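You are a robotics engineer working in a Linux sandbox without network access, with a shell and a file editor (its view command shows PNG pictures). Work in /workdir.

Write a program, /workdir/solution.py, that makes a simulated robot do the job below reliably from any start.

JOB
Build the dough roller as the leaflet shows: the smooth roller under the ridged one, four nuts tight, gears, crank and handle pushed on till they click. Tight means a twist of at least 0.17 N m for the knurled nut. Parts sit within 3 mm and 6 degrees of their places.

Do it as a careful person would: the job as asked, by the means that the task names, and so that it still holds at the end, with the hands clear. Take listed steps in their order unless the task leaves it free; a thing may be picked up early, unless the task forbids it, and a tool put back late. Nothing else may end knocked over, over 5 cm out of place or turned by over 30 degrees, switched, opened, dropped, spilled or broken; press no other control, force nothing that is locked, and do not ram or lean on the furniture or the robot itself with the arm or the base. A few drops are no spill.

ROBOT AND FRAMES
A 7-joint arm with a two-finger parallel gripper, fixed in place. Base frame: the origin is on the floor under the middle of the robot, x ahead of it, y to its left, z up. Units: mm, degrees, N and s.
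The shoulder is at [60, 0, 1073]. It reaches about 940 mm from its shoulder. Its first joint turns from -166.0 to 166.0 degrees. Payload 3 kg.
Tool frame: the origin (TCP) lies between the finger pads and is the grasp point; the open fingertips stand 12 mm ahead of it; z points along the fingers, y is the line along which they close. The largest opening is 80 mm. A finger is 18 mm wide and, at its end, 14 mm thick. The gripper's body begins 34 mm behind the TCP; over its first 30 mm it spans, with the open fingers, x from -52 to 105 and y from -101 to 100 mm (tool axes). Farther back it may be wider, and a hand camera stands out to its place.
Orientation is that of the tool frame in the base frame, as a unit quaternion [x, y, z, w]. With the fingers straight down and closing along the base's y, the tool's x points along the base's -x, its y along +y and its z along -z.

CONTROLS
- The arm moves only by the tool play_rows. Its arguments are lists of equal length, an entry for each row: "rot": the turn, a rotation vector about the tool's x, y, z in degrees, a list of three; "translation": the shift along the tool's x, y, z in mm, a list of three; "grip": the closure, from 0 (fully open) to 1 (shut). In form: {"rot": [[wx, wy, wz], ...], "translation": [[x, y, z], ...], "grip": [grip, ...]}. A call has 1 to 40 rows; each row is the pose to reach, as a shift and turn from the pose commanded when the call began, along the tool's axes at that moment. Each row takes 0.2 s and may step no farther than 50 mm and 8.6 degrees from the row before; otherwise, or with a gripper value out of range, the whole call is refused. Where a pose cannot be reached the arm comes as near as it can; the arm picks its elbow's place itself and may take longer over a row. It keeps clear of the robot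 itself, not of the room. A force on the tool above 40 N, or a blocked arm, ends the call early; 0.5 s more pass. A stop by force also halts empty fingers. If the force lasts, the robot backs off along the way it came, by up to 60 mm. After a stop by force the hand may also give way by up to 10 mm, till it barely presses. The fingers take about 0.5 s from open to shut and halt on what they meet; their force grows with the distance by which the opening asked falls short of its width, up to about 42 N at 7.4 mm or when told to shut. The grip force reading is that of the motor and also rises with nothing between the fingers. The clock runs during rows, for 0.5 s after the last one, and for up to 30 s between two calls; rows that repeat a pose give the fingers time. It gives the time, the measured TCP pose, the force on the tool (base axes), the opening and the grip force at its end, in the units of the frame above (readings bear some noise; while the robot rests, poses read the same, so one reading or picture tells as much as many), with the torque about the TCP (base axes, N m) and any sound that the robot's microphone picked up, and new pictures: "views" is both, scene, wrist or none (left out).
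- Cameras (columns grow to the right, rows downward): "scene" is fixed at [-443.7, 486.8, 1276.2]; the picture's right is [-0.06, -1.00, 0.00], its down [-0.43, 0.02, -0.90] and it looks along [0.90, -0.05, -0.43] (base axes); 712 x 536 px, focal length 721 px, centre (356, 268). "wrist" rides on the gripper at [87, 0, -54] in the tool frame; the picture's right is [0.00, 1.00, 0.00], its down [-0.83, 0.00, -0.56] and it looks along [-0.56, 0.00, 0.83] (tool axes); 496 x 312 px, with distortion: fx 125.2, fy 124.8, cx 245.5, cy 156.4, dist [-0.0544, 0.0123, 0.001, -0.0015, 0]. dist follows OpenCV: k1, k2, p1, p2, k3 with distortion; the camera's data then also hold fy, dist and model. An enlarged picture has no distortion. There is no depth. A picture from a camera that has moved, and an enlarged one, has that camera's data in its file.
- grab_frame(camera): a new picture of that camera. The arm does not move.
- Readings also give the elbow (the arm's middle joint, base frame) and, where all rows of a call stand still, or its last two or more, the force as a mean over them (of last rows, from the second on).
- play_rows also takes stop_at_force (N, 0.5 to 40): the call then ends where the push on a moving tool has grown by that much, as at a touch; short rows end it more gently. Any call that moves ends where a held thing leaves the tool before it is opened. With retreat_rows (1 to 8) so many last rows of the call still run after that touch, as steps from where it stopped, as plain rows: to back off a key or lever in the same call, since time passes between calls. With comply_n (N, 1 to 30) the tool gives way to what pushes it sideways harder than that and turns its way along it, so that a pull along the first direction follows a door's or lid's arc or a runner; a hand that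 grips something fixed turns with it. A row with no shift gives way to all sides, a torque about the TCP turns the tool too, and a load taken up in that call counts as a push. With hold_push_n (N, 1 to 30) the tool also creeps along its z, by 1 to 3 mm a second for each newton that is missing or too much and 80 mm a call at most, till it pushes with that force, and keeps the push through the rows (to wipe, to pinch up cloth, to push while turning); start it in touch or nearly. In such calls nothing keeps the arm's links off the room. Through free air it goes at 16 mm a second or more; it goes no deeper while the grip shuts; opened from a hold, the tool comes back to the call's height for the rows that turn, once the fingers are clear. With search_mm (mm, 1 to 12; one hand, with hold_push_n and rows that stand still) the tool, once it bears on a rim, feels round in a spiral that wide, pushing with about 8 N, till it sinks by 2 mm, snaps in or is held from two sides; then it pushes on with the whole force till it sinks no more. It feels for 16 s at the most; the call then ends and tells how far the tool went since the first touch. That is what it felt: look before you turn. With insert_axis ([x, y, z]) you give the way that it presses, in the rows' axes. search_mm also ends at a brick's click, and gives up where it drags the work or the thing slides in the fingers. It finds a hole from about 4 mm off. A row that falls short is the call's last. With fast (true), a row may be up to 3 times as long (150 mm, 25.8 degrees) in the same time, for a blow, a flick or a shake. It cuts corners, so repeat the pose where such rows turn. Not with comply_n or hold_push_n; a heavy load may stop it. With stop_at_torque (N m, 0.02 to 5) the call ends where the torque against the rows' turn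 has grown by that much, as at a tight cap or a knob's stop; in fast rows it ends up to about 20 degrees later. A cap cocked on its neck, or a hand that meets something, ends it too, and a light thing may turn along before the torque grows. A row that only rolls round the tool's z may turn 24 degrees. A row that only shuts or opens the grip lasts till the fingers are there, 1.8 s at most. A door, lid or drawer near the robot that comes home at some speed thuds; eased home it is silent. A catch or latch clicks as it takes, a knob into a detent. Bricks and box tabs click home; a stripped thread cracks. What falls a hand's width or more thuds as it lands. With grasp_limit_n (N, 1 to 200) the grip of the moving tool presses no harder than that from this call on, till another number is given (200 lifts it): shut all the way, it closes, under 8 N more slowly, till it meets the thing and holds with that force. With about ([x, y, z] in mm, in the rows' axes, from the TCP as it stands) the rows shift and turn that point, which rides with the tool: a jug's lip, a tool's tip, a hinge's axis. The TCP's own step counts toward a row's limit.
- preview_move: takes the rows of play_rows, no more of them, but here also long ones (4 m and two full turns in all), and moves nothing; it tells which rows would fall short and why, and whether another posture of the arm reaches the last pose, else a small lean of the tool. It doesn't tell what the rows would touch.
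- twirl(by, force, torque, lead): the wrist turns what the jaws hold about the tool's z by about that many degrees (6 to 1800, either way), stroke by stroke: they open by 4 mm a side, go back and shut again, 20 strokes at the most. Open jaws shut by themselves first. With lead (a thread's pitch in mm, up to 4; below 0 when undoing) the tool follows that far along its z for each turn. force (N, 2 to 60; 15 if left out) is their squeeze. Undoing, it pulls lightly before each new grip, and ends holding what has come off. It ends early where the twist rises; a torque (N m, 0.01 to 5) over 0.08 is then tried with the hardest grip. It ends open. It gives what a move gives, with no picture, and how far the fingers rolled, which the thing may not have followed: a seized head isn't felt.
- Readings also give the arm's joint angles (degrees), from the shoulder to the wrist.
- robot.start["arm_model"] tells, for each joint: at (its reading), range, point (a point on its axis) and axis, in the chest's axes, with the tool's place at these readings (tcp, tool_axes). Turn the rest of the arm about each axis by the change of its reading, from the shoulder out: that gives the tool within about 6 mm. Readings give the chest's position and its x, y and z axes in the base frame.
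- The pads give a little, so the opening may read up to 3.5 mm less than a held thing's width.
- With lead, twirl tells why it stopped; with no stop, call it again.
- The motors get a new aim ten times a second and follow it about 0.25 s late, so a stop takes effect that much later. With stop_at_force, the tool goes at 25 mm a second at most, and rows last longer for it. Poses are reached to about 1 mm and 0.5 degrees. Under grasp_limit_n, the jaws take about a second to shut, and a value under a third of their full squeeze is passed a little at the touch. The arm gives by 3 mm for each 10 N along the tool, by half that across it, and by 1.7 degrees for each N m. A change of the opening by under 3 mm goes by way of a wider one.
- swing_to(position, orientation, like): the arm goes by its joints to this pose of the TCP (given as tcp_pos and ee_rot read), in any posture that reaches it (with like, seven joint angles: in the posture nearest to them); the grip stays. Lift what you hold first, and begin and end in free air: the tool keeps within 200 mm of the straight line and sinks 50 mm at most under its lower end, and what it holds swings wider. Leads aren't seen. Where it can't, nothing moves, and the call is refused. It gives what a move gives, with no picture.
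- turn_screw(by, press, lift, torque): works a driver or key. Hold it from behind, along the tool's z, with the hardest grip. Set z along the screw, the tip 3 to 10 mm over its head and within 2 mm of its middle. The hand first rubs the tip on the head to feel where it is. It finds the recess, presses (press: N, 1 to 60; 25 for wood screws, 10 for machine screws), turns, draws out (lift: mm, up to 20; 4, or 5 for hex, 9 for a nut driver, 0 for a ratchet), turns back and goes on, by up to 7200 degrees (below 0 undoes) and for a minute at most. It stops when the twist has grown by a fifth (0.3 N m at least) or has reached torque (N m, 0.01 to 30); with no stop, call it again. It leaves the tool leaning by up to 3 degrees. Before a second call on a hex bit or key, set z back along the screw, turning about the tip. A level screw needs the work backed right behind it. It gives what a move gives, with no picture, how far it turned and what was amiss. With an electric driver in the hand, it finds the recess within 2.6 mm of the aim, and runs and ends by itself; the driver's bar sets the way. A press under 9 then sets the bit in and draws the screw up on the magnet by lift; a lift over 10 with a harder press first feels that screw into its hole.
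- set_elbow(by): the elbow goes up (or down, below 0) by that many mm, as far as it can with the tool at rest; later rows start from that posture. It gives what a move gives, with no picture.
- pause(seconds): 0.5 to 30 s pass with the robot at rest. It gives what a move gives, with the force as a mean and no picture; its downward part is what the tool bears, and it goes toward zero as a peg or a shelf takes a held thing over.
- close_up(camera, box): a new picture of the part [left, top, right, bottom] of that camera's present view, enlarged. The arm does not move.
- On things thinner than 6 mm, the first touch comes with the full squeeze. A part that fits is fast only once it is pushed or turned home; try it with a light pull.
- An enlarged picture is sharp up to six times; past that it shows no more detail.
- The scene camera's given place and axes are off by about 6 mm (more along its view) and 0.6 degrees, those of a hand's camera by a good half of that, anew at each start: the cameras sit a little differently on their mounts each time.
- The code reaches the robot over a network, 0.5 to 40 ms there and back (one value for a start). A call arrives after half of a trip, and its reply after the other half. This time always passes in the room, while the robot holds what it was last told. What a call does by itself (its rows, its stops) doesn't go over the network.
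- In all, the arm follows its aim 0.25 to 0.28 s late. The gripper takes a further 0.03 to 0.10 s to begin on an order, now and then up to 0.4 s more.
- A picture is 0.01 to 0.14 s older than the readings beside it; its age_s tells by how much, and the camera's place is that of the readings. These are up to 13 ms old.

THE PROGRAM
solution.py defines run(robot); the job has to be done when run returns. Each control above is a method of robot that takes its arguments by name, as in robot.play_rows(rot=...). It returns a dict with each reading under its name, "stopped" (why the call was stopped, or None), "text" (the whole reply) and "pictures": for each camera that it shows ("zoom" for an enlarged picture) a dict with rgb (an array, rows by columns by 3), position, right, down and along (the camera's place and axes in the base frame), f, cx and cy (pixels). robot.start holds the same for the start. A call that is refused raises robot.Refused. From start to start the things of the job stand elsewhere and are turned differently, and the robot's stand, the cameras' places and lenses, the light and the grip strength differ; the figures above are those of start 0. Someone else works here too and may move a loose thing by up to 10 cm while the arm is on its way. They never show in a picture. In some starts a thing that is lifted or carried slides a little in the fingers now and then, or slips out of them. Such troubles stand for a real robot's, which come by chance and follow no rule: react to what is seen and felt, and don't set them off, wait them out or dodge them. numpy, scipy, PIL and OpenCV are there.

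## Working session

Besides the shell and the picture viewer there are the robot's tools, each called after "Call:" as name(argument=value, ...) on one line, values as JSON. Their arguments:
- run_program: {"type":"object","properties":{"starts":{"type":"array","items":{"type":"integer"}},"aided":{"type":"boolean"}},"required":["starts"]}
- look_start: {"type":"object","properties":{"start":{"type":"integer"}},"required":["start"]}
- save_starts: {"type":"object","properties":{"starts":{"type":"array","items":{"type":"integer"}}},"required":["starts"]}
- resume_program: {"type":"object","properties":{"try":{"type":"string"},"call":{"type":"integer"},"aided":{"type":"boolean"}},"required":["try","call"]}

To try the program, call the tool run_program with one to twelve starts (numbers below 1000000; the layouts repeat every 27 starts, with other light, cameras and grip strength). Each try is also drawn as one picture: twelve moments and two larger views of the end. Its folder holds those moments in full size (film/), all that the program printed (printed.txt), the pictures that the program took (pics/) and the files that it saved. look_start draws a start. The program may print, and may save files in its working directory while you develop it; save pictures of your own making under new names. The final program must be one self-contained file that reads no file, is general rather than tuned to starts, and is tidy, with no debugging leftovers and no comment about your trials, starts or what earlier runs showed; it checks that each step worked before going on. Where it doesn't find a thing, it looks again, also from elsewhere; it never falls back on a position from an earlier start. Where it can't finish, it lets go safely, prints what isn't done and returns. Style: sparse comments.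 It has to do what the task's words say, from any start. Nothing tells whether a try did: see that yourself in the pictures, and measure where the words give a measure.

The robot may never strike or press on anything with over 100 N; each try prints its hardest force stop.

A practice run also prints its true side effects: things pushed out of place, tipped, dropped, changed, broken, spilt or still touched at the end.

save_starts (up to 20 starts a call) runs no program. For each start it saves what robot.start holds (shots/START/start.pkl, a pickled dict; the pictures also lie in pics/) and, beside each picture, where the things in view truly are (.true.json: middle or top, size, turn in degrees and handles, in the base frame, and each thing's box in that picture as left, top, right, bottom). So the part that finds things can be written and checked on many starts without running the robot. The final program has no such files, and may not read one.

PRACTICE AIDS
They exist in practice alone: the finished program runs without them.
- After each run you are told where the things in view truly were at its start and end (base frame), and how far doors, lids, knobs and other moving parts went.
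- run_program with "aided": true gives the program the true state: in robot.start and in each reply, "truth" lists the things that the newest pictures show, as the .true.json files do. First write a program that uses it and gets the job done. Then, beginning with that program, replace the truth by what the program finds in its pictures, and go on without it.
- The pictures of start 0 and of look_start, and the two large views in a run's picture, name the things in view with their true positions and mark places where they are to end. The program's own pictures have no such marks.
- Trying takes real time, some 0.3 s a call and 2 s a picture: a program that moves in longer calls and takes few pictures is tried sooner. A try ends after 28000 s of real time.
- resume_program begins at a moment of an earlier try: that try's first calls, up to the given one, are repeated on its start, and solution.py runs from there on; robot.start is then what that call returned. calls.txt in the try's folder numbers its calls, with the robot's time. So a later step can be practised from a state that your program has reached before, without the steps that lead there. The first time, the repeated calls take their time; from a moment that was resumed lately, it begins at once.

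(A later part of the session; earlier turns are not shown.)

```bash
cd /workdir/runs; for s in 33 1 7 3; do echo == $s; grep -E "\] X |refused|TROUBLE|Error" 022_start$s/log.txt | sed 's/the twist at the wrist rose to the torque asked for/T/; s/  */ /g' | cut -d']' -f2- | cut -c1-150 | head -26; done
```

```text
== 33
 X engaged -54.00
 X twirl fingers rolled: 1010.0 | strokes: 7 LEFT 70.0
 X twirl fingers rolled: 1080.0 | strokes: 7 LEFT 70.0
 X twirl fingers rolled: 56.0 | strokes: 2 | stopped: T LEFT 11.0
 X home [-0.11 0.45 8.46]
 X at (0 0 0) mean 0.14 sd 0.02 f [0.6 1. 0.7] w 21.8-23.5 m [12 21 14 20 17 14 7 2] LEFT 0.0
 X at (0 0 0) mean 0.08 sd 0.02 f [-0.2 1.1 -0.7] w 21.8-23.5 m [ -2 -10 24 21 14 6 11 2] LEFT 0.0
 X at (0 0 2.50) mean 0.09 sd 0.02 f [ 0.6 1.8 -1.2] w 21.6-23.5 m [-2 -7 24 21 21 12 4 1] LEFT 0.0
 X at (0 0 -3) mean 0.06 sd 0.02 f [ 0.1 0.6 -0. ] w 21.7-22.8 m [ -4 -12 18 20 11 9 4 2] LEFT 0.0
 X at (0 0 -6) mean 0.06 sd 0.02 f [-0.9 -1.6 -0. ] w 21.5-23.0 m [ -2 -17 13 19 18 12 8 0] LEFT 0.0
 X at (2 0 0) mean 0.10 sd 0.01 f [ 1.4 4.4 -0.5] w 22.1-23.3 m [ 0 -8 19 23 19 15 9 1] LEFT 0.0
 X at (-2 0 0) mean 0.10 sd 0.02 f [-0.9 -3.5 -1.1] w 21.9-23.6 m [ 1 -8 24 22 19 14 6 1] LEFT 0.0
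 X at (4 0 0) mean 0.11 sd 0.01 f [ 1.4 4.5 -0.6] w 21.9-23.4 m [ 0 -6 23 24 18 13 10 3] LEFT 0.0
 X roll 8 dt 4.9 q7 84.5 m0 +0.05 m +0.04 w 23.2 g 20 f0 [-0.3 1. -0.4] f [ 0.1 -0.3 -0. ] LEFT 0.0
 X roll 24 dt 2.1 q7 87.6 m0 +0.02 m +0.01 w 23.2 g 20 f0 [-1.5 -2.6 0.3] f [-1.4 -2.7 -0.3] LEFT 0.0
 X roll 24 dt 2.1 q7 88.6 m0 -0.16 m -0.17 w 23.4 g 20 f0 [ 0.8 -0.6 -0.3] f [ 0.3 -0.1 0.1] LEFT 0.0
 X top 15 166.76 166.66 dt 2.7 q7 4.9 m0 +0.10 m +0.06 w 8.2 g 0 f0 [ 3.8 -2.9 -14.6] f [ 3.8 -3.4 -13.5] LEFT 0.0
 X top 28 166.66 166.56 dt 2.7 q7 0.0 m0 +0.10 m +0.17 w 7.1 g 0 f0 [ 8.7 -7.9 -27.6] f [ 8.6 -8.3 -29.3] LEFT 0.0
== 1
 X engaged -9.00
 X twirl fingers rolled: 1050.0 | strokes: 7 LEFT 30.0
 X twirl fingers rolled: 1080.0 | strokes: 7 LEFT 30.0
 X twirl fingers rolled: 11.0 | strokes: 2 | stopped: T LEFT 8.0
 X home [ 0.6 -0.78 8.37]
 X at (0 0 0) mean 0.10 sd 0.02 f [-0.1 -0.8 0.3] w 21.6-23.3 m [-2 -9 20 17 20 17 16 5] LEFT 0.0
 X at (0 0 0) mean 0.10 sd 0.02 f [-0.5 -1.7 -0.3] w 21.8-23.4 m [ 0 -3 -12 33 22 19 12 10] LEFT 0.0
 X at (0 0 2.50) mean 0.11 sd 0.02 f [ 0.2 -0.3 0.6] w 21.4-23.2 m [ 2 -2 -8 28 23 15 16 11] LEFT 0.0
 X at (0 0 -3) mean 0.09 sd 0.02 f [-0.4 -1.1 -0.4] w 21.7-23.0 m [ 4 -1 -10 20 21 16 14 10] LEFT 0.0
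 X at (0 0 -6) mean 0.08 sd 0.02 f [-0.1 0.2 -0.3] w 21.3-23.2 m [ 2 -1 -11 15 23 14 15 10] LEFT 0.0
 X at (2 0 0) mean 0.11 sd 0.02 f [ 1.1 3.2 -0.1] w 21.7-23.6 m [ 6 0 -8 23 23 20 17 11] LEFT 0.0
 X at (-2 0 0) mean 0.11 sd 0.02 f [-1. -3.4 -0.6] w 21.8-23.5 m [ 0 2 -6 27 20 24 10 9] LEFT 0.0
 X at (4 0 0) mean 0.13 sd 0.02 f [ 2.6 6.5 -0.1] w 21.8-23.3 m [ 7 0 -4 27 25 24 16 12] LEFT 0.0
 X roll 8 dt 4.9 q7 82.8 m0 +0.15 m +0.15 w 23.1 g 21 f0 [ 1.2 2.3 -0.4] f [ 0.6 2.5 -0.3] LEFT 0.0
 X roll 24 dt 2.1 q7 88.0 m0 +0.11 m -0.01 w 23.3 g 21 f0 [-1. -0.7 -0.5] f [ 0.4 -0.2 -0. ] LEFT 0.0
 X roll 24 dt 2.1 q7 87.5 m0 -0.02 m -0.02 w 23.4 g 21 f0 [-0.5 0.7 -0.2] f [-0.1 0. -0.1] LEFT 0.0
 X top 15 166.57 166.57 dt 2.7 q7 6.7 m0 +0.08 m +0.06 w 8.1 g 0 f0 [ 3.4 -5.7 -14.7] f [ 3.3 -4.7 -14.9] LEFT 0.0
 X top 28 166.47 166.57 dt 2.8 q7 0.3 m0 +0.16 m +0.17 w 7.2 g 0 f0 [ 12.7 -9.9 -28.5] f [ 14. -9.7 -29. ] LEFT 0.0
== 7
 TROUBLE the fingers did not get hold of the knurled nut
 X engaged 87.00
 X twirl fingers rolled: 910.0 | strokes: 6 LEFT 169.0
 X twirl fingers rolled: 900.0 | strokes: 6 LEFT -11.0
 X twirl fingers rolled: 354.0 | strokes: 5 | stopped: T LEFT 3.0
 X home [-0.78 0.85 9.04]
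 X at (0 0 0) mean 0.24 sd 0.02 f [ 0.3 -0.8 -0.2] w 21.5-23.0 m [ 31 24 11 -1 -12 44 55 41] LEFT 0.0
 X at (0 0 0) mean 0.24 sd 0.02 f [ 0.1 -0.1 0.1] w 21.2-22.8 m [28 16 2 -9 18 59 46 36] LEFT 0.0
 X at (0 0 2.50) mean 0.26 sd 0.02 f [-0. -0.1 -0.4] w 21.4-23.1 m [26 18 4 -7 23 59 50 36] LEFT 0.0
 X at (0 0 -3) mean 0.22 sd 0.04 f [ 0.7 1.8 -0.6] w 21.3-22.9 m [21 13 3 -8 14 52 48 35] LEFT 0.0
 X at (0 0 -6) mean 0.26 sd 0.02 f [-1.1 -3.6 -0. ] w 21.1-22.6 m [30 17 7 -9 16 61 48 40] LEFT 0.0
 X at (2 0 0) mean 0.26 sd 0.02 f [1.2 3.2 0. ] w 21.1-22.8 m [ 33 17 4 -10 28 55 47 38] LEFT 0.0
 X at (-2 0 0) mean 0.26 sd 0.02 f [-0.5 -2.1 -0.1] w 21.5-22.8 m [24 14 4 -8 22 59 50 40] LEFT 0.0
 X at (4 0 0) mean 0.16 sd 0.02 f [13.1 5.8 -4.5] w 0.0-22.4 m [17 20 29 41 1 3 6 10] LEFT 5.0
 X roll 8 dt 5.0 q7 86.3 m0 -0.01 m +0.00 w 0.0 g 33 f0 [-2.7 -4. -1. ] f [-2. -4.5 -1.2] LEFT 99.0
 X roll 24 dt 2.2 q7 87.7 m0 -0.01 m -0.04 w 0.2 g 34 f0 [-0.1 -0.2 0.2] f [-0.1 0. 0.2] LEFT False
 X roll 24 dt 2.1 q7 87.8 m0 +0.03 m -0.01 w 0.0 g 34 f0 [ 0.2 0.6 -0.9] f [ 0.1 0.2 -0.2] LEFT False
 X top 15 163.44 108.84 dt 2.7 q7 2.6 m0 +1.01 m +1.01 w 10.1 g 0 f0 [ 27. 6.9 -15.6] f [ 26.2 6.8 -14.5] LEFT False
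 X top 28 163.13 108.43 dt 1.1 stopped in row 4: the force on the tool passed its limit at 40 n (the readings a q7 -48.5 m0 -0.03 m -0.01 w 9.6 g 0 f0
IndexError: index -1 is out of bounds for axis 0 with size 0
== 3
 X engaged -161.00
 X twirl fingers rolled: 1110.0 | strokes: 7 LEFT -34.0
 X twirl fingers rolled: 1026.0 | strokes: 8 | stopped: T LEFT 4.0
 X home [0.17 0.81 8.67]
 X at (0 0 0) mean 0.11 sd 0.02 f [-0.9 -2. -0.3] w 21.8-23.4 m [ 0 22 22 18 16 9 3 0] LEFT 2.0
 X at (0 0 0) mean 0.09 sd 0.02 f [-0. -0.1 -0. ] w 21.7-23.3 m [-11 20 24 17 14 8 5 -2] LEFT 2.0
 X at (0 0 2.50) mean 0.11 sd 0.02 f [-0.5 -1.9 -0.4] w 21.9-23.5 m [-9 21 25 22 13 9 5 2] LEFT 2.0
 X at (0 0 -3) mean 0.07 sd 0.02 f [ 0.1 0.4 -2.1] w 21.6-23.1 m [-11 14 16 17 13 7 3 -2] LEFT 2.0
 X at (0 0 -6) mean 0.07 sd 0.01 f [-0.1 0.3 -0.5] w 21.6-23.1 m [-10 14 21 16 9 8 3 -4] LEFT 2.0
 X at (2 0 0) mean 0.11 sd 0.02 f [ 1.6 4.4 -0.6] w 21.9-23.2 m [-8 22 20 22 13 11 4 1] LEFT 2.0
 X at (-2 0 0) mean 0.10 sd 0.02 f [-0.4 -1.1 0.1] w 21.9-23.5 m [-11 23 24 16 16 8 3 2] LEFT 2.0
 X at (4 0 0) mean 0.13 sd 0.02 f [ 2. 5.1 -0.6] w 21.9-23.6 m [-8 19 26 19 21 14 9 1] LEFT 2.0
 X roll 8 dt 4.9 q7 85.1 m0 +0.00 m +0.00 w 23.1 g 21 f0 [ 0.2 0.7 -0.1] f [ 0.1 0. -0.1] LEFT 2.0
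 X roll 24 dt 2.2 q7 88.8 m0 +0.01 m -0.06 w 22.9 g 21 f0 [-0.1 -5.5 -1.1] f [-0.8 -5.1 -0.5] LEFT 2.0
 X roll 24 dt 2.1 q7 87.3 m0 +0.05 m +0.04 w 23.0 g 21 f0 [-1.9 -2.8 -0. ] f [-1. -3. 0.1] LEFT 2.0
 X top 15 166.77 166.67 dt 2.8 q7 2.4 m0 +0.05 m +0.08 w 7.7 g 0 f0 [ 5.5 -2. -16.2] f [ 5.6 -1.8 -15.2] LEFT 2.0
 X top 28 166.67 166.57 dt 2.7 q7 -0.4 m0 +0.13 m +0.15 w 8.5 g 0 f0 [ 9.1 -7.1 -29. ] f [ 7.7 -6.9 -29.1] LEFT 2.0
```

```bash
cd /workdir/dev; ls; wc -l src/*.py; cat build.py
```

```text
L
N
NX
build.py
e1.py
e17.py
e19.py
e2.py
e3.py
ed.py
harness.py
ld.py
lib.py
mkthings.py
mock.py
mont.py
mount2.npy
src
src_014
src_015
src_016
src_018
src_020
t1.py
t10.py
t11.py
t12.py
t13.py
t14.py
t15.py
t16.py
t17.py
t18.py
t19.py
t2.py
t20.py
t21.py
t22.py
t23.py
t24.py
t25.py
t26.py
t27.py
t28.py
t29.py
t3.py
t30.py
t31.py
t4.py
t5.py
t6.py
t7.py
t8.py
t9.py
t_base.py
t_cal.py
t_cal2.py
t_cal3.py
t_col.py
t_cool.py
t_find.py
t_hand.py
t_joint.py
t_leaf.py
t_meas.py
t_noise.py
t_plan.py
t_rect.py
t_search.py
t_stat.py
tab.py
tw.py
vv.py
x_base.py
x_conf.py
x_nut.py
x_phys.py
x_run.py
x_settle.py
x_survey.py
x_weak.py
    88 src/a_geom.py
   141 src/b_shape.py
   167 src/c_parts.py
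   164 src/d_view.py
   233 src/e_search.py
   238 src/f_arm.py
   109 src/g_survey.py
   272 src/h_world.py
   291 src/i_plan.py
   325 src/j_job.py
   367 src/k_build.py
  2395 total
import glob,sys,re
src=''.join(open(f).read().rstrip('\n')+'\n\n\n' for f in sorted(glob.glob('/workdir/dev/src/*.py')))
if len(sys.argv)>1:
    src=src.replace('def run(robot)','def real_run(robot)')+open('/workdir/dev/harness.py').read()+'\n\n'+''.join(open(a).read()+'\n\n' for a in sys.argv[1:])
else:
    src=''.join(l for l in src.splitlines(True) if not l.rstrip().endswith('# dev')).rstrip('\n')+'\n'
compile(src,'solution.py','exec')
open('/workdir/solution.py','w').write(src); print(src.count('\n'),'lines')
```

```bash
cd /workdir/dev; cat src/k_build.py
```

```text
# ---------------------------------------------------------------- putting together

TIGHT, PITCH, THREAD, NUT_HOLD = 0.17, 1.0, 5.3, 8.5
PATIENCE = 1000.0
AXLES = np.array([-ROD_X * X, ROD_X * X])


def roller_lies(T):
    """The smooth roller in its notches, with axles beside them, or with an end of the drum on a block."""
    beside = [(0, 0, 0), (0, -6.5, 5), (0, 6.5, 5)]
    ends = AXLES + [*itertools.product(beside, beside), ((3, 0, 0), (3, 0, 19)), ((-3, 0, 19), (-3, 0, 7))]
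    return [T @ pose((a + b) / 2, align(X, b - a)) for a, b in ends]


class Builder(Handler):
    def measure_base(self, place):
        """The shift of the work near place, as seen from here; None if it is not where it was thought to be."""
        world = self.world
        view = self.photograph([place + [90 * a, 70 * b, -30] for a, b in SIGNS] + [place + 30 * Z], BASE, *world.fixed())
        fit = fit_pose([view], world.work(), world.base, (1, 1, 0.4, 0.02, 0.02, 0.4), pose(place), reaches=(2, 1.5, 1, 0.7))
        note('base now', fit.share, fit.count, fit.x[[0, 1, 2, 5]], fit.sigma[[0, 1, 2, 5]])  # dev
        show(view, world.work(), fit.T)  # dev
        if fit.count < 50:
            return np.eye(4)
        if fit.share > 0.55 and norm(fit.x[:2]) < 2.2 and abs(fit.x[5]) < 1.0:
            return fit.T @ inv(world.base)

    def relocate_base(self):
        """Measures the base anew from two sides, looking past whatever is held."""
        world, work = self.world, self.world.work()

        def pictures(margin):
            T = look_pose(apply(world.base, (0, 0, 60)), tool_axes(90, 10 * X), 300)
            for side in sorted((-240, 240), key=lambda x: abs(T[0, 3] + x - self.arm.T[0, 3])):
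                self.go(self.arm.within_reach(shifted(T, side * X)))
                yield self.photograph(around(work, world.base, margin), BASE, *world.fixed())

        def best(views, starts, tries):
            return max((fit_pose(views, work, T, (6, 6, 0.2, 0.02, 0.02, 3), reaches=(6, 4, 3, 2, 1.5, 1, 0.7), tries=tries, good=0.7)
                        for T in starts), key=lambda f: f.share * min(f.count, 300))

        views = list(pictures(20))
        fit = best(views, [world.base], 12)
        if fit.share < 0.6:
            views = list(pictures(120))
            kind = Kind('base', 1, work, 'green', ((-95, -70, PLATE), (-62, -45, PLATE)), [(Z, PLATE, 360)], [])
            x, y = apply(world.base, kind.paint.mean(0))[:2]
            found = search(views, kind, grid((x - 160, x + 160), (y - 160, y + 160)), kind.rests, [0])
            fit = best(views, [world.base] + [pose((*T[:2, 3], 0), turn(Z, heading(T[:3, 0]))) for T in found], 0)
        note('relocate', fit.share, fit.count, fit.T[:3, 3], heading(fit.T[:3, 0]))  # dev
        show(views[-1], work, fit.T)  # dev
        if fit.share < 0.5:
            raise Trouble('the base is not where it was')
        world.move_base(pose((*fit.T[:2, 3], 0), turn(Z, heading(fit.T[:3, 0]))))

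    def look_from_side(self):
        self.go(self.arm.within_reach(look_pose(apply(self.world.base, (115, 0, LOWER)), tool_axes(180), 190)))

    def measure_crank(self, anywhere):
        """Follows the crank, which turns freely on its axle, and tells how it has moved."""
        crank, handles = self.world.built(CRANK)[0], self.world.built(HANDLE)
        view = self.photograph(around(crank.shape, crank.T, 55 if anywhere else 12), crank, *handles)
        work = joined([(t.shape, inv(crank.T) @ t.T) for t in [crank] + handles])
        starts = [crank.T @ S for S in (spins(X, 6) if anywhere else [np.eye(4)])]
        fits = [fit_pose([view], work, T, (1.5, 0.6, 0.6, 3, 0.3, 0.3), T, reaches=(3, 2, 1.5, 1, 0.7)) for T in starts]
        fit = max(fits, key=lambda f: f.share * f.count ** 0.5)
        note('crank now', fit.share, fit.count, fit.x, fit.T[:3, 3], np.degrees(np.arctan2(fit.T[2, 1], fit.T[1, 1])))  # dev
        show(view, work, fit.T)  # dev
        D = fit.T @ inv(crank.T) if fit.share > 0.55 and fit.count > 25 else np.eye(4)
        for thing in [crank] + handles:
            thing.put(D @ thing.T)
        return D

    def seat_of(self, kind, seat):
        return seat.on(self.world.built(CRANK)[0].T if kind is HANDLE else self.world.base)

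    def left(self, goal, way):
        return (self.arm.T[:3, 3] - goal[:3, 3]) @ way

    def astray(self, goal, way):
        return norm(np.cross(self.arm.T[:3, 3] - goal[:3, 3], way))

    def wiggle(self, way, degrees):
        """Rocks the held part about its way while it bears on what stops it."""
        arm = self.arm
        centre = (arm.T @ inv(self.G))[:3, 3]
        rows = [pose(centre - 2 * way, turn(way, degrees * k)) @ pose(-centre) @ arm.T for k in np.sin(np.arange(17) * np.pi / 8)]
        arm.play(rows)

    def line_up(self, seat, goal):
        for d in (seat.mouth + 10, seat.mouth + 3):
            self.arm.move(shifted(goal, d * seat.way), 4, stop_at_force=6)
        note('  before', self.arm.T[:3, 3] - goal[:3, 3], self.arm.off(goal)[1], self.arm.stopped)  # dev
        self.check_hold()

    def advance(self, seat, goal, short, near):
        """Brings the held part along the seat's way till it is within near of its stop; false if it will not go."""
        arm, way, kind = self.arm, seat.way, self.held.kind
        end, remedies = short or -3, 0
        arm.move(shifted(goal, max(end, seat.mouth - 20) * way), 4, stop_at_force=6)
        for _ in range(10):
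            note('  at', arm.T[:3, 3] - goal[:3, 3], arm.off(goal)[1], arm.force, tail(arm))  # dev
            before = self.left(goal, way)
            if arm.clicked() or self.slipped() and before < seat.mouth - 4 and way[2] > 0.5:
                return True
            self.check_hold()
            if self.astray(goal, way) > 4 or before < short - 7:
                return False
            if before < short + near:
                return True
            arm.shift((end - before) * way, 5, stop_at_force=12, comply_n=2)
            if before - self.left(goal, way) < 1.5 and self.left(goal, way) > short + near and not arm.clicked():
                remedies += 1
                note('  remedy', remedies, arm.T[:3, 3] - goal[:3, 3], arm.force)  # dev
                if remedies > 3:
                    break
                if remedies == 2:
                    self.wiggle(way, 9 if kind is GEAR else 0.8)
                else:
                    arm.push(-way, 8, search_mm=2.5)
        return self.left(goal, way) < short + 2.5

    def lower(self, seat, goal, short):
        """Lowers the held part; one that has to fall the last bit is first aimed well."""
        if not self.advance(seat, goal, short, 1.3 if self.held.kind is GUARD else 2.5):
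            return False
        for _ in range(6 if self.held.kind is SMOOTH else 0):
            if self.astray(goal, Z) > 0.7:
                self.arm.move(shifted(goal, (short - 2) * Z), stop_at_force=6)
                note('  aim', self.arm.T[:3, 3] - goal[:3, 3], self.arm.force)  # dev
        self.check_hold()
        return True

    def start_nut(self, goal):
        """Sets the held nut on its thread; false if it stays on the rod's end or slides past."""
        arm = self.arm
        arm.move(shifted(goal, 1.5 * Z), 1.3, stop_at_force=4)
        note('  nut at', arm.T[:3, 3] - goal[:3, 3], arm.force, self.G[:3, 3], tail(arm))  # dev
        for _ in range(2):
            self.check_hold()
            if self.left(goal, Z) > THREAD + 2:
                arm.push(-Z, 5, search_mm=2.5)
                note('  nut searched', arm.T[:3, 3] - goal[:3, 3], arm.force, tail(arm))  # dev
        self.check_hold()
        return abs(self.left(goal, Z) - THREAD) < 2 and self.astray(goal, Z) < 4

    def nut_rise(self, nut):
        """How far the nut stands above its place."""
        view = self.photograph(around(nut.shape, shifted(nut.T, 4 * Z), 18), nut)
        fit = max((fit_pose([view], nut.shape, shifted(nut.T, rise * Z), (1, 1, 2, 1, 1, 1), reaches=(3, 2, 1.5, 1, 0.7))
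                   for rise in range(0, 14, 3)), key=lambda f: f.share)
        note('  nut seen', fit.share, fit.T[:3, 3], fit.T[:3, 3] - self.arm.T[:3, 3])  # dev
        show(view, nut.shape, fit.T)  # dev
        if fit.share < 0.45:
            self.arm.grip(34)
            self.arm.shift(50 * Z, 15)
            self.lose(nut, nut.middle, 'did not stay on its rod')
        return max(fit.T[2, 3] - nut.T[2, 3] + 0.7, 0.0)

    def cinch(self):
        """Turns the nut with the hardest grip till the pads ride up its ribs; false if it does not bear the twist."""
        arm, twists, widths, tight = self.arm, [], [], False
        arm.roll(min(-60 - arm.q[6], 0))
        arm.grip(0)
        arm.roll(48, 3)
        while not tight and len(widths) < 36:
            arm.roll(3)
            twists.append(arm.twist(4))
            widths.append(arm.width)
            tight = arm.width > min(widths) + 0.6 and np.convolve(twists[-5:], (0.5, 0.5)).max() > TIGHT + 0.02
        note('  cinch', tight, arm.q[6], np.array(twists), np.array(widths))  # dev
        arm.grip(34)
        return tight

    def tighten(self, nut):
        """Turns the nut down its thread till it bears on the guard; one that only spins is lifted off again."""
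        arm = self.arm
        if norm(arm.T[:3, 3] - nut.middle) > 25:
            arm.aim_opening(34)
            self.go(pose(nut.middle + 45 * Z, tool_axes(heading(nut.middle - arm.kinematics.shoulder))))
            arm.move(pose(nut.middle + (self.nut_rise(nut) + NUT_HOLD) * Z, arm.T[:3, :3]), 4, stop_at_force=6)
        for calls in range(5):
            arm.take(arm.robot.twirl(by=1800, lead=PITCH, torque=TIGHT))
            note('  twirl', arm.T[:3, 3] - nut.middle, arm.force, arm.width, arm.q[6], tail(arm))  # dev
            arm.aim_opening(34)
            twisted, rise = 'torque asked' in arm.text, self.nut_rise(nut)
            arm.shift((nut.middle[2] + rise + NUT_HOLD - arm.T[2, 3]) * Z, stop_at_force=6)
            nut.tight = rise < 2.5 and (twisted or calls > 2) and self.cinch()
            if nut.tight:
                probe(self, nut)  # dev
                return arm.shift(50 * Z, 15)
        arm.grip(0)
        G, span = centred(inv(shifted(nut.T, rise * Z)) @ arm.T), arm.width
        if arm.shift(25 * Z, 2, stop_at_force=8):
            nut.built, self.held, self.G, self.span = False, nut, G, span
        else:
            arm.grip(34)
        arm.shift(40 * Z, 15)
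        raise Trouble('a nut did not get tight')

    def click_on(self, seat, goal):
        arm, way = self.arm, seat.way
        entered = self.advance(seat, goal, 0, 4)
        for force in (8, 12, 16):
            if entered and not arm.clicked():
                arm.shift(-(self.left(goal, way) + 8) * way, 1.5, stop_at_force=max(force - arm.force @ way, 3))
                note('  push', force, arm.T[:3, 3] - goal[:3, 3], arm.force, arm.width, tail(arm))  # dev
        return arm.clicked()

    def install(self, kind, step):
        """Takes the held part to its seat and puts it in."""
        arm, thing, failures, relocated = self.arm, self.held, 0, False
        for _ in range(7):
            if kind is HANDLE:
                self.look_from_side()
                self.measure_crank(True)
            seat = self.seat_of(kind, step)
            choice = self.planner.as_held(thing, seat, self.G, self.span)
            if not choice or failures == 3:
                break
            note('fit', desc(choice))  # dev
            self.go(shifted(choice.tool, seat.run * seat.way))
            self.measure_hold()
            D = self.measure_crank(False) if kind is HANDLE else self.measure_base(choice.T[:3, 3])
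            if D is None and not relocated:
                self.relocate_base()
                relocated = True
                continue
            T = choice.T if D is None else D @ choice.T
            goal = T @ self.G
            if not alike(goal, choice.tool):
                continue
            self.line_up(seat, goal)
            arm.heard = ''
            if kind is NUT:
                done = self.start_nut(goal)
            elif seat.way[2] < 0.5:
                done = self.click_on(seat, goal)
            else:
                goal = spoil(kind, goal)  # dev
                done = self.lower(seat, goal, choice.short)
            if done:
                thing.put(min(self.seat_of(kind, step).poses, key=lambda P: norm(P - T)))
                thing.built, self.held = True, None
                if kind is not NUT:
                    arm.grip(choice.opening)
                    note('released', arm.width, arm.force, tail(arm))  # dev
                    arm.shift(max(50, seat.run - self.left(goal, seat.way)) * seat.way, 15)
                return
            slid = kind is NUT and self.left(goal, Z) < THREAD - 2
            arm.shift((seat.run - self.left(goal, seat.way)) * seat.way, 5, comply_n=2)
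            self.check_hold()
            failures += 1
            if slid and failures > 1:
                # A nut that slides past the thread is taken to be upside down.
                self.G, thing.surety = kind.twin @ self.G, SURE
                break
            if failures == 2:
                self.relocate_base()
                relocated = True
        self.set_down()
        raise Trouble('the %s did not go into its place' % kind.name)

    def roll_home(self, roller, T, home):
        """Rolls the smooth roller from T toward its notches; false if it lies in them."""
        offsets = apply(inv(home) @ T, AXLES) - AXLES
        end = np.argmax(np.abs(offsets[:, 1]) + offsets[:, 2])
        _, y, z = offsets[end]
        if abs(y) < 3.5 and z < 9:
            return False
        outward = np.sign(y) * Y if abs(y) > 3.5 else unit(AXLES[end])
        way = -18 * home[:3, :3] @ outward
        self.stroke(roller, apply(T, 0.55 * AXLES[end]) + 20 * Z - way / 2, way)
        return True

    def look_onto(self, thing, seat):
        if seat.way[2] < 0.5:
            self.look_from_side()
        else:
            self.go(self.arm.within_reach(look_pose(thing.middle, tool_axes(180 if thing.kind is SMOOTH else 90), 200)))

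    def inspect(self, thing, step):
        """Checks in a picture that the part stayed in its place."""
        kind = thing.kind
        seat = self.seat_of(kind, step)
        if seat.way[2] < 0.5 or norm(self.arm.T[:3, 3] - thing.middle) > 170:
            self.look_onto(thing, seat)
        if self.measure_base(thing.middle) is None:
            self.relocate_base()
            self.look_onto(thing, seat)
        if kind in (CRANK, HANDLE):
            self.measure_crank(True)
        view = self.photograph(around(thing.shape, thing.T, 20), thing)
        fit = fit_pose([view], thing.shape, thing.T, (2, 2, 2, 2, 2, 2), tries=20, good=0.75)
        if kind is SMOOTH:
            lies = [fit_pose([view], thing.shape, T, (2, 1, 1, 1, 0.5, 0.5), reaches=(3, 2, 1.5, 1, 0.7)) for T in roller_lies(thing.T)]
            fit = max([fit] + lies, key=lambda f: f.share)
        if fit.share < 0.6:
            others = [fit_pose([view], thing.shape, shifted(thing.T, d * seat.way), (2, 2, 2, 2, 2, 2)) for d in np.arange(4, seat.run, 4)]
            fit = max([fit] + [f for f in others if f.share > 0.75 and f.count > 40], key=lambda f: f.share)
        paint = colour_score([view], kind.colour, apply(fit.T, kind.paint)[None])[0]
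        note('placed', kind.name, fit.share, fit.count, paint, fit.T[:3, 3] - thing.T[:3, 3], fit.x[3:], fit.T[:3, 3])  # dev
        show(view, thing.shape, fit.T)  # dev
        if fit.share < 0.35 and paint < 0.4 and fit.count > 25:
            self.lose(thing, thing.middle, 'did not stay in its place')
        if kind is SMOOTH and fit.share > 0.6 and self.roll_home(thing, fit.T, self.seat_of(kind, step).poses[0]):
            raise Trouble('the smooth roller does not lie in its notches')
        if kind is RIDGED:
            fit.T, thing.surety = right_way_round([view], kind, fit.T, thing.surety)
        if fit.share > 0.75 and (norm(fit.T[:3, 3] - thing.T[:3, 3]) > 5 or norm(rotvec(inv(fit.T) @ thing.T)) > 6):
            thing.built = False
            thing.put(fit.T)
            raise Trouble('the %s does not sit in its place' % kind.name)
        if fit.share > 0.55 and kind in (SMOOTH, RIDGED, GEAR):
            thing.put(shifted(thing.T, np.clip((fit.T[:3, 3] - thing.T[:3, 3]) @ thing.T[:3, 0], -2, 2) * thing.T[:3, 0]))

    def occupant(self, kind, step):
        place = self.seat_of(kind, step).poses[0][:3, 3]
        return next((t for t in self.world.built(kind) if norm(t.T[:3, 3] - place) < 15), None)

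    def complete(self, steps):
        """Does what is left of the first of these steps."""
        kind, step = steps[0]
        if self.held and self.held.kind is not kind:
            self.set_down()
        if not self.occupant(kind, step):
            if not self.held:
                self.clear_site(steps)
                self.fetch(kind, self.seat_of(kind, step))
            self.install(kind, step)
        thing = self.occupant(kind, step)
        if kind is NUT and not thing.tight:
            self.tighten(thing)
        self.inspect(thing, step)

    def persist(self, action, *arguments, attempts=8):
        began = self.arm.time
        for left in reversed(range(attempts)):
            try:
                return action(*arguments)
            except (Trouble, self.arm.robot.Refused) as trouble:
                note('TROUBLE', trouble)  # dev
                if not left or self.arm.time > began + PATIENCE:
                    raise

    def withdraw(self):
        if self.held:
            self.set_down()
        self.go(self.arm.over(self.arm.T, 320))


def run(robot):
    builder, steps = Builder(robot), leaflet()
    steps = dev_steps(steps)  # dev
    try:
        builder.persist(calibrate, builder.arm, attempts=3)
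        builder.persist(builder.take_stock, attempts=2)
        while steps:
            note('STEP', steps[0][0].name)  # dev
            builder.persist(builder.complete, steps)
            steps.pop(0)
    except (Trouble, robot.Refused) as trouble:
        print('Stopped: %s. Not done: %s.' % (trouble, ', '.join(kind.name for kind, _ in steps)))
    try:
        builder.persist(builder.withdraw, attempts=3)
    except (Trouble, robot.Refused) as trouble:
        print('The hand could not be withdrawn: %s.' % trouble)
```

```bash
cd /workdir/dev; cat src/f_arm.py; cat harness.py; cat x_run.py
```

```text
# ---------------------------------------------------------------- arm

CAMERA = np.array([87.0, 0.0, -53.0])
SIGHT = unit([-0.56, 0.0, 0.83])
BODY = [((-20, -103, -128), (20, 103, -34)), ((-44, -44, -255), (44, 44, -100)), ((-32, -32, -100), (32, 32, -86)),
        ((-52, -17, -85), (-29, 17, -39)), ((69, -15, -82), (107, 15, -41)),
        ((28, -6, -100), (52, 6, -75)), ((50, -6, -90), (76, 6, -64))]


def hand_boxes(opening):
    """Low and high corners of the hand's boxes in the tool's frame; the first four are the fingers."""
    w = opening / 2
    fingers = [((-9, w, -8), (9, w + 14, 12)), ((-9, -w - 14, -8), (9, -w, 12)),
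               ((-10.5, w + 1, -34), (10.5, w + 26, -8)), ((-10.5, -w - 26, -34), (10.5, -w - 1, -8))]
    return np.array(fingers + BODY, float)


def hand_shape(opening):
    s = Shape()
    for lo, hi in hand_boxes(opening)[:5]:
        s.box(lo, hi, edges=False)
    return s.done()


def spin_of(T):
    """The heading that the hand's camera would look along with the lean taken out."""
    x, z = T[..., :3, 0], T[..., :3, 2]
    return heading((z - Z) * x[..., 2:] / (z[..., 2:] - 1) - x)


def tool_axes(spin, lean=(0, 0, 0)):
    return turn(lean) @ turn(Z, spin) @ DOWN


class Kinematics:
    """The arm's joints, in the frame that to_frame leads to from the robot's."""

    def __init__(self, start, to_frame):
        model = start['arm_model']
        chest = to_frame @ pose(start['chest position'], np.array(start['chest axes']).T)
        self.rest = np.array(model['at'], float)
        self.range = np.array(model['range'], float)
        self.range[3, 0] = 30.0
        self.points = apply(chest, model['point'])
        self.axes = unit(np.array(model['axis']) @ chest[:3, :3].T)
        self.tool = to_frame @ pose(start['tcp_pos'], Rotation.from_quat(start['ee_rot']).as_matrix())
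        self.shoulder, self.ahead = self.points[0], heading(chest[:3, 0])

    def forward(self, q):
        R, t = np.tile(np.eye(3), (len(q), 1, 1)), np.zeros((len(q), 3))
        points, axes = [], []
        for j in range(7):
            points.append(R @ self.points[j] + t)
            axes.append(R @ self.axes[j])
            R = R @ Rotation.from_rotvec(np.radians(q[:, j] - self.rest[j])[:, None] * self.axes[j]).as_matrix()
            t = points[-1] - R @ self.points[j]
        return R @ self.tool[:3, :3], R @ self.tool[:3, 3] + t, np.stack(points, 1), np.stack(axes, 1)

    def solve(self, poses):
        """Joint angles, room to the joints' ends (below 0: out of reach), and the centres of balls that cover the forearm."""
        poses = np.asarray(poses).reshape(-1, 4, 4)
        q = np.tile([0.0, 25, 0, 105, 0, 50, 0], (len(poses), 1))
        azimuth = heading(poses[:, :3, 3] - 150 * poses[:, :3, 2] - self.shoulder)
        q[:, 0] = wrap(azimuth - self.ahead)
        q[:, 6] = wrap(azimuth - spin_of(poses) + 45) - 45
        ease = np.array([1, 1, 0.6, 1, 1, 1, 1])
        for _ in range(20):
            R, p, points, axes = self.forward(q)
            miss = np.hstack([(poses[:, :3, 3] - p) / 300,
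                              Rotation.from_matrix(poses[:, :3, :3] @ R.transpose(0, 2, 1)).as_rotvec()])
            J = np.concatenate([np.cross(axes, p[:, None] - points) / 300, axes], 2) * ease[:, None]
            step = np.degrees(J @ np.linalg.solve(J.transpose(0, 2, 1) @ J + 1e-3 * np.eye(6), miss[..., None]))[..., 0] * ease
            q = np.clip(q + step / np.maximum(1, np.abs(step).max(1, keepdims=True) / 20), *self.range.T)
        room = np.minimum(q - self.range[:, 0], self.range[:, 1] - q).min(1)
        error = 300 * np.linalg.norm(miss, axis=1)
        spine = np.stack([points[:, 5] + k * (points[:, 3] - points[:, 5]) for k in (0, 0.25, 0.5)], 1)
        return q, np.where(error < 1, room, -error), np.hstack([spine, spine + 62 * axes[:, 5:6]])


def between(A, B, count):
    turning = rotvec(B[:3, :3] @ A[:3, :3].T)
    return [pose(A[:3, 3] + k * (B[:3, 3] - A[:3, 3]), turn(turning * k) @ A[:3, :3])
            for k in (np.arange(count) + 1) / count]


def line(A, B, step=40.0):
    return between(A, B, int(max(norm(B[:3, 3] - A[:3, 3]) / step, norm(rotvec(inv(A) @ B)) / 8)) + 1)


class Arm:
    """The robot's arm and hand camera, with poses in a frame of choice."""

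    def __init__(self, robot):
        self.robot = robot
        self.camera = View(robot.start['pictures']['wrist'])
        self.mount, self.cast = np.eye(4), None
        self.reply, self.heard = robot.start, ''
        self.to_frame = np.eye(4)
        self.rebase(np.eye(4))
        self.aim_opening(self.width)

    def rebase(self, T):
        self.to_frame = inv(T) @ self.to_frame
        self.kinematics = Kinematics(self.robot.start, self.to_frame)
        self.take(self.reply)

    def take(self, reply):
        self.reply, self.time = reply, reply['time_s']
        self.T = self.to_frame @ pose(reply['tcp_pos'], Rotation.from_quat(reply['ee_rot']).as_matrix())
        self.width = reply['grip_width']
        self.force = self.to_frame[:3, :3] @ reply.get('mean force', reply['wrist_force'])
        self.q = np.array(reply['joint angles'], float)
        self.stopped = reply.get('stopped')
        self.text = reply.get('text', '').lower()
        self.heard += ''.join(row for row in self.text.splitlines() if row.startswith('heard'))
        return not self.stopped

    def play(self, poses, **options):
        """Runs through these tool poses and comes to rest; false if the robot stopped on the way."""
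        while poses:
            back = inv(self.T)
            rows, poses = [back @ T for T in poses[:38]], poses[38:]
            rows += rows[-1:] * 2
            if not self.take(self.robot.play_rows(rot=[rotvec(D).tolist() for D in rows],
                                                  translation=[D[:3, 3].tolist() for D in rows],
                                                  grip=[self.closure] * len(rows), **options)):
                return False
            if poses:
                poses = line(self.T, poses[0], 45) + poses[1:]
        return True

    def move(self, T, step=40.0, **options):
        return self.play(line(self.T, T, step), **options)

    def shift(self, d, step=40.0, **options):
        return self.move(shifted(self.T, d), step, **options)

    def roll(self, degrees, step=8.0):
        return self.play([self.T @ pose(R=turn(Z, a)) for a in np.linspace(0, degrees, int(abs(degrees) / step) + 2)[1:]])

    def twist(self, readings):
        """The mean torque on the resting tool about the upright."""
        return np.mean([self.robot.pause(seconds=0.5)['moment'][2] for _ in range(readings)])

    def off(self, T):
        return norm(T[:3, 3] - self.T[:3, 3]), norm(rotvec(inv(T) @ self.T))

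    def push(self, direction, force, **options):
        """Bears on something with a steady force."""
        return self.play([self.T], hold_push_n=force, insert_axis=(direction @ self.T[:3, :3]).tolist(), **options)

    def aim_opening(self, opening):
        self.closure = float(np.clip(1 - opening / 80, 0, 1))

    def grip(self, opening, **options):
        self.aim_opening(opening)
        return self.play([self.T], **options)

    def clicked(self):
        return max(self.heard.rfind('snap'), self.heard.rfind('click')) > self.heard.rfind('pop')

    def reaches(self, T, room=3.0):
        return self.kinematics.solve(T)[1].min() > room

    def within_reach(self, T, room=6.0, most=400):
        inward = unit((self.kinematics.shoulder - T[:3, 3]) * [1, 1, 0])
        poses = [shifted(T, d * inward) for d in np.linspace(0, most, 17)]
        return poses[int(np.argmax(self.kinematics.solve(poses)[1] > room))]

    def over(self, T, height):
        return T if T[2, 3] >= height else self.within_reach(raised(T, height), 1.0, 64)

    def travel(self, T, height):
        """Up to that height, round the shoulder, and down to T; false if it did not get there."""
        start, over = self.over(self.T, height), self.over(T, height)
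        rising = line(self.T, start, 30) + [start] if start[2, 3] > self.T[2, 3] + 3 else []
        if not self.play(rising + self.arc(start, over)):
            return False
        like = self.kinematics.solve(over)[0][0]
        if self.off(over)[0] > 12 or self.off(over)[1] > 4:
            note('swing', self.off(over), self.q, like)  # dev
            if not self.swing(over, like):
                return False
        elif abs(self.q[2] - like[2]) > 30:
            self.take(self.robot.set_elbow(by=150))
            note('elbow', self.off(over), self.q, like)  # dev
        return T[2, 3] > height - 3 and self.off(T)[0] < 5 or self.play(line(self.T, over, 10) + line(over, T, 30))

    def swing(self, T, like):
        T = inv(self.to_frame) @ T
        try:
            return self.take(self.robot.swing_to(position=T[:3, 3].tolist(), like=like.tolist(),
                                                 orientation=Rotation.from_matrix(T[:3, :3]).as_quat().tolist()))
        except self.robot.Refused:
            return False

    def arc(self, A, B):
        centre = self.kinematics.shoulder
        ends = []
        for T, near in ((A, -self.q[6]), (B, -self.kinematics.solve(B)[0][0, 6])):
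            d = T[:3, 3] - centre
            azimuth = self.kinematics.ahead + wrap(heading(d) - self.kinematics.ahead)
            lean = turn(Z, -azimuth) @ rotvec(align(-Z, T[:3, 2]))
            ends.append(np.array([azimuth, norm(d[:2]), d[2], near + wrap(spin_of(T) - azimuth - near), *lean]))

        def at(k):
            s = ends[0] + k * (ends[1] - ends[0])
            about = turn(Z, s[0])
            return pose(centre + about @ [s[1], 0, s[2]], about @ tool_axes(s[3], s[4:]))

        probe = [at(k) for k in np.linspace(0, 1, 7)]
        need = max(max(norm(a[:3, 3] - b[:3, 3]) / 44, norm(rotvec(inv(a) @ b)) / 8) for a, b in zip(probe, probe[1:]))
        steps = np.ones(int(6 * need) + 1)
        if len(steps) > 1:
            steps = np.concatenate([[0.5], steps[1:], [0.5]])
        return [at(k) for k in np.cumsum(steps) / steps.sum()]

    def view(self, picture):
        view = View(picture, self.mount, [(hand_shape(self.width), self.T, 1.5)], self.cast, self.to_frame)
        view.hand = (self.T, self.width)  # dev
        return view

    def wide_picture(self):
        return self.view(self.robot.grab_frame(camera='wrist')['pictures']['wrist'])

    def picture(self, points, zoom=6.0):
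        """An enlarged picture of the hand's camera round these points."""
        q = (apply(inv(self.T), points) - CAMERA) @ np.column_stack([Y, np.cross(SIGHT, Y), SIGHT])
        xy = q[:, :2] / np.maximum(q[:, 2:], 20)
        r2 = np.minimum((xy ** 2).sum(1, keepdims=True), 4)
        camera = self.camera
        uv = xy * (1 + r2 * (camera.dist[0] + r2 * camera.dist[1])) * camera.focal + camera.centre
        size = np.array([camera.width, camera.height], float)
        uv = np.clip(uv, 0, size)
        half = size / 2 * np.clip((np.ptp(uv, axis=0) / size).max(), 1 / zoom, 0.95)
        middle = np.clip((uv.min(0) + uv.max(0)) / 2, half, size - half)
        reply = self.robot.close_up(camera='wrist', box=[*(middle - half).tolist(), *(middle + half).tolist()])
        return self.view(reply['pictures']['zoom'])
# ---- development harness (not part of the final program)
import pickle, time, traceback, os
np.set_printoptions(precision=2, suppress=True, linewidth=200)
_state = {'time': 0.0, 'calls': 0, 'pics': 0, 'truth': {}, 't0': time.time()}


def _fmt(a):
    if isinstance(a, (float, np.floating)):
        return '%.2f' % a
    if isinstance(a, (tuple, list)):
        return '(' + ' '.join(map(_fmt, a)) + ')'
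    return str(a)


def note(*a):
    with open('log.txt', 'a') as f:
        f.write('[%d %.0f %.0f] ' % (_state['calls'], _state['time'], time.time() - _state['t0']) + ' '.join(map(_fmt, a)) + '\n')


def keep(name, thing):
    with open(name + '.pkl', 'wb') as f:
        pickle.dump(_plain(thing), f)


def _plain(t):
    if isinstance(t, View):
        return {'view': {k: v for k, v in t.__dict__.items() if k in ('rgb', 'height', 'width', 'given', 'focal', 'centre', 'dist', 'T', 'eye', 'to_camera', 'hand', 'cast')}}
    if isinstance(t, (list, tuple)):
        return [_plain(a) for a in t]
    if isinstance(t, dict):
        return {k: _plain(v) for k, v in t.items()}
    return t


class Recorder:
    def __init__(self, robot):
        self._robot = robot
        self.start, self.Refused = robot.start, robot.Refused
        _state['start_truth'] = robot.start.get('truth')

    def __getattr__(self, name):
        def call(**kw):
            r = getattr(self._robot, name)(**kw)
            _state['calls'] += 1
            _state['time'] = r.get('time_s', _state['time'])
            if r.get('truth'):
                _state['truth'] = r['truth']
            with open('texts.txt', 'a') as f:
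                short = {k: (v if k not in ('rot', 'translation', 'grip') else (len(v), np.round(v[-1], 2).tolist())) for k, v in kw.items()}
                f.write('#%d %s %s\n%s\n' % (_state['calls'], name, short, r.get('text', '')[:900] if name not in ('close_up', 'grab_frame') else ''))
            return r
        return call


DEV = {'variant': 0, 'skip': ()}


def dev_steps(steps):
    return [s for i, s in enumerate(steps) if i not in DEV['skip']]


def tail(arm):
    keys = ('time_s', 'tcp_pos', 'ee_rot', 'wrist_force', 'moment', 'grip_', 'joint', 'elbow', 'chest', 'mean force', 'stops so')
    return ' | '.join(l for l in arm.text.splitlines() if l and not l.startswith(keys))


def run(robot):
    try:
        configure(int(os.getcwd().split('start')[-1]))
        real_run(Recorder(robot))
    except Exception:
        note(traceback.format_exc())
        print(traceback.format_exc()[-300:])


def desc(c):
    t = c.tool
    return 'c%.1f tilt%.0f lean(%+.1f %+.1f) spin%.0f z%.0f op%.0f sh%.0f |' % (c.cost, angle(t[:3, 2], -Z), t[0, 2], t[1, 2], spin_of(t), t[2, 3], c.opening, c.short)


def show(view, shape, T, more=()):
    im = cv2.resize(np.ascontiguousarray(view.rgb[..., ::-1]), None, fx=2, fy=2, interpolation=cv2.INTER_CUBIC)
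    for shape, T in [(shape, T), *more]:
        for u, v in (seen_edges(view, shape, view.to_camera @ T)[1] + .5) * 2 - .5:
            cv2.circle(im, (int(round(u * 8)), int(round(v * 8))), 12, (255, 0, 255), -1, cv2.LINE_AA, 3)
    cv2.imwrite('v%04d.jpg' % _state['calls'], im)
    keep('v%04d' % _state['calls'], dict(view=view, T=T, blockers=[(name_of(s), P, g) for s, P, g in view.blockers[1:]]))


def name_of(shape):
    names = {id(BASE): 'BASE', id(EASEL): 'EASEL', **{id(k.shape): k.name for k in KINDS}, **{id(k.cradle): k.name + '/c' for k in KINDS}}
    return names[id(shape)]


def spoil(kind, goal):
    s = DEV.pop('spoil', None) if kind is SMOOTH else None
    return pose(s[:3]) @ pose(goal[:3, 3], turn(Z, s[3])) @ pose(-goal[:3, 3]) @ goal if s else goal


def probe(b, nut):
    if not DEV.get('probe') or not DEV['probe'].pop(0):
        return
    arm = b.arm
    arm.roll(max(0 - arm.q[6], 0))
    arm.grip(0)
    q0, out, ws = arm.q[6], [], []
    for k in range(16):
        arm.roll(-3)
        out.append(arm.twist(5))
        ws.append(arm.width)
    note('PROBE undo', arm.q[6] - q0, np.array(out), np.array(ws))
    arm.grip(34)
    nut.tight = b.cinch()
    if not nut.tight:
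        raise Trouble('PROBE left it loose')
CONFIG = {}


def configure(start):
    DEV.update(CONFIG.get(start, {}))
```

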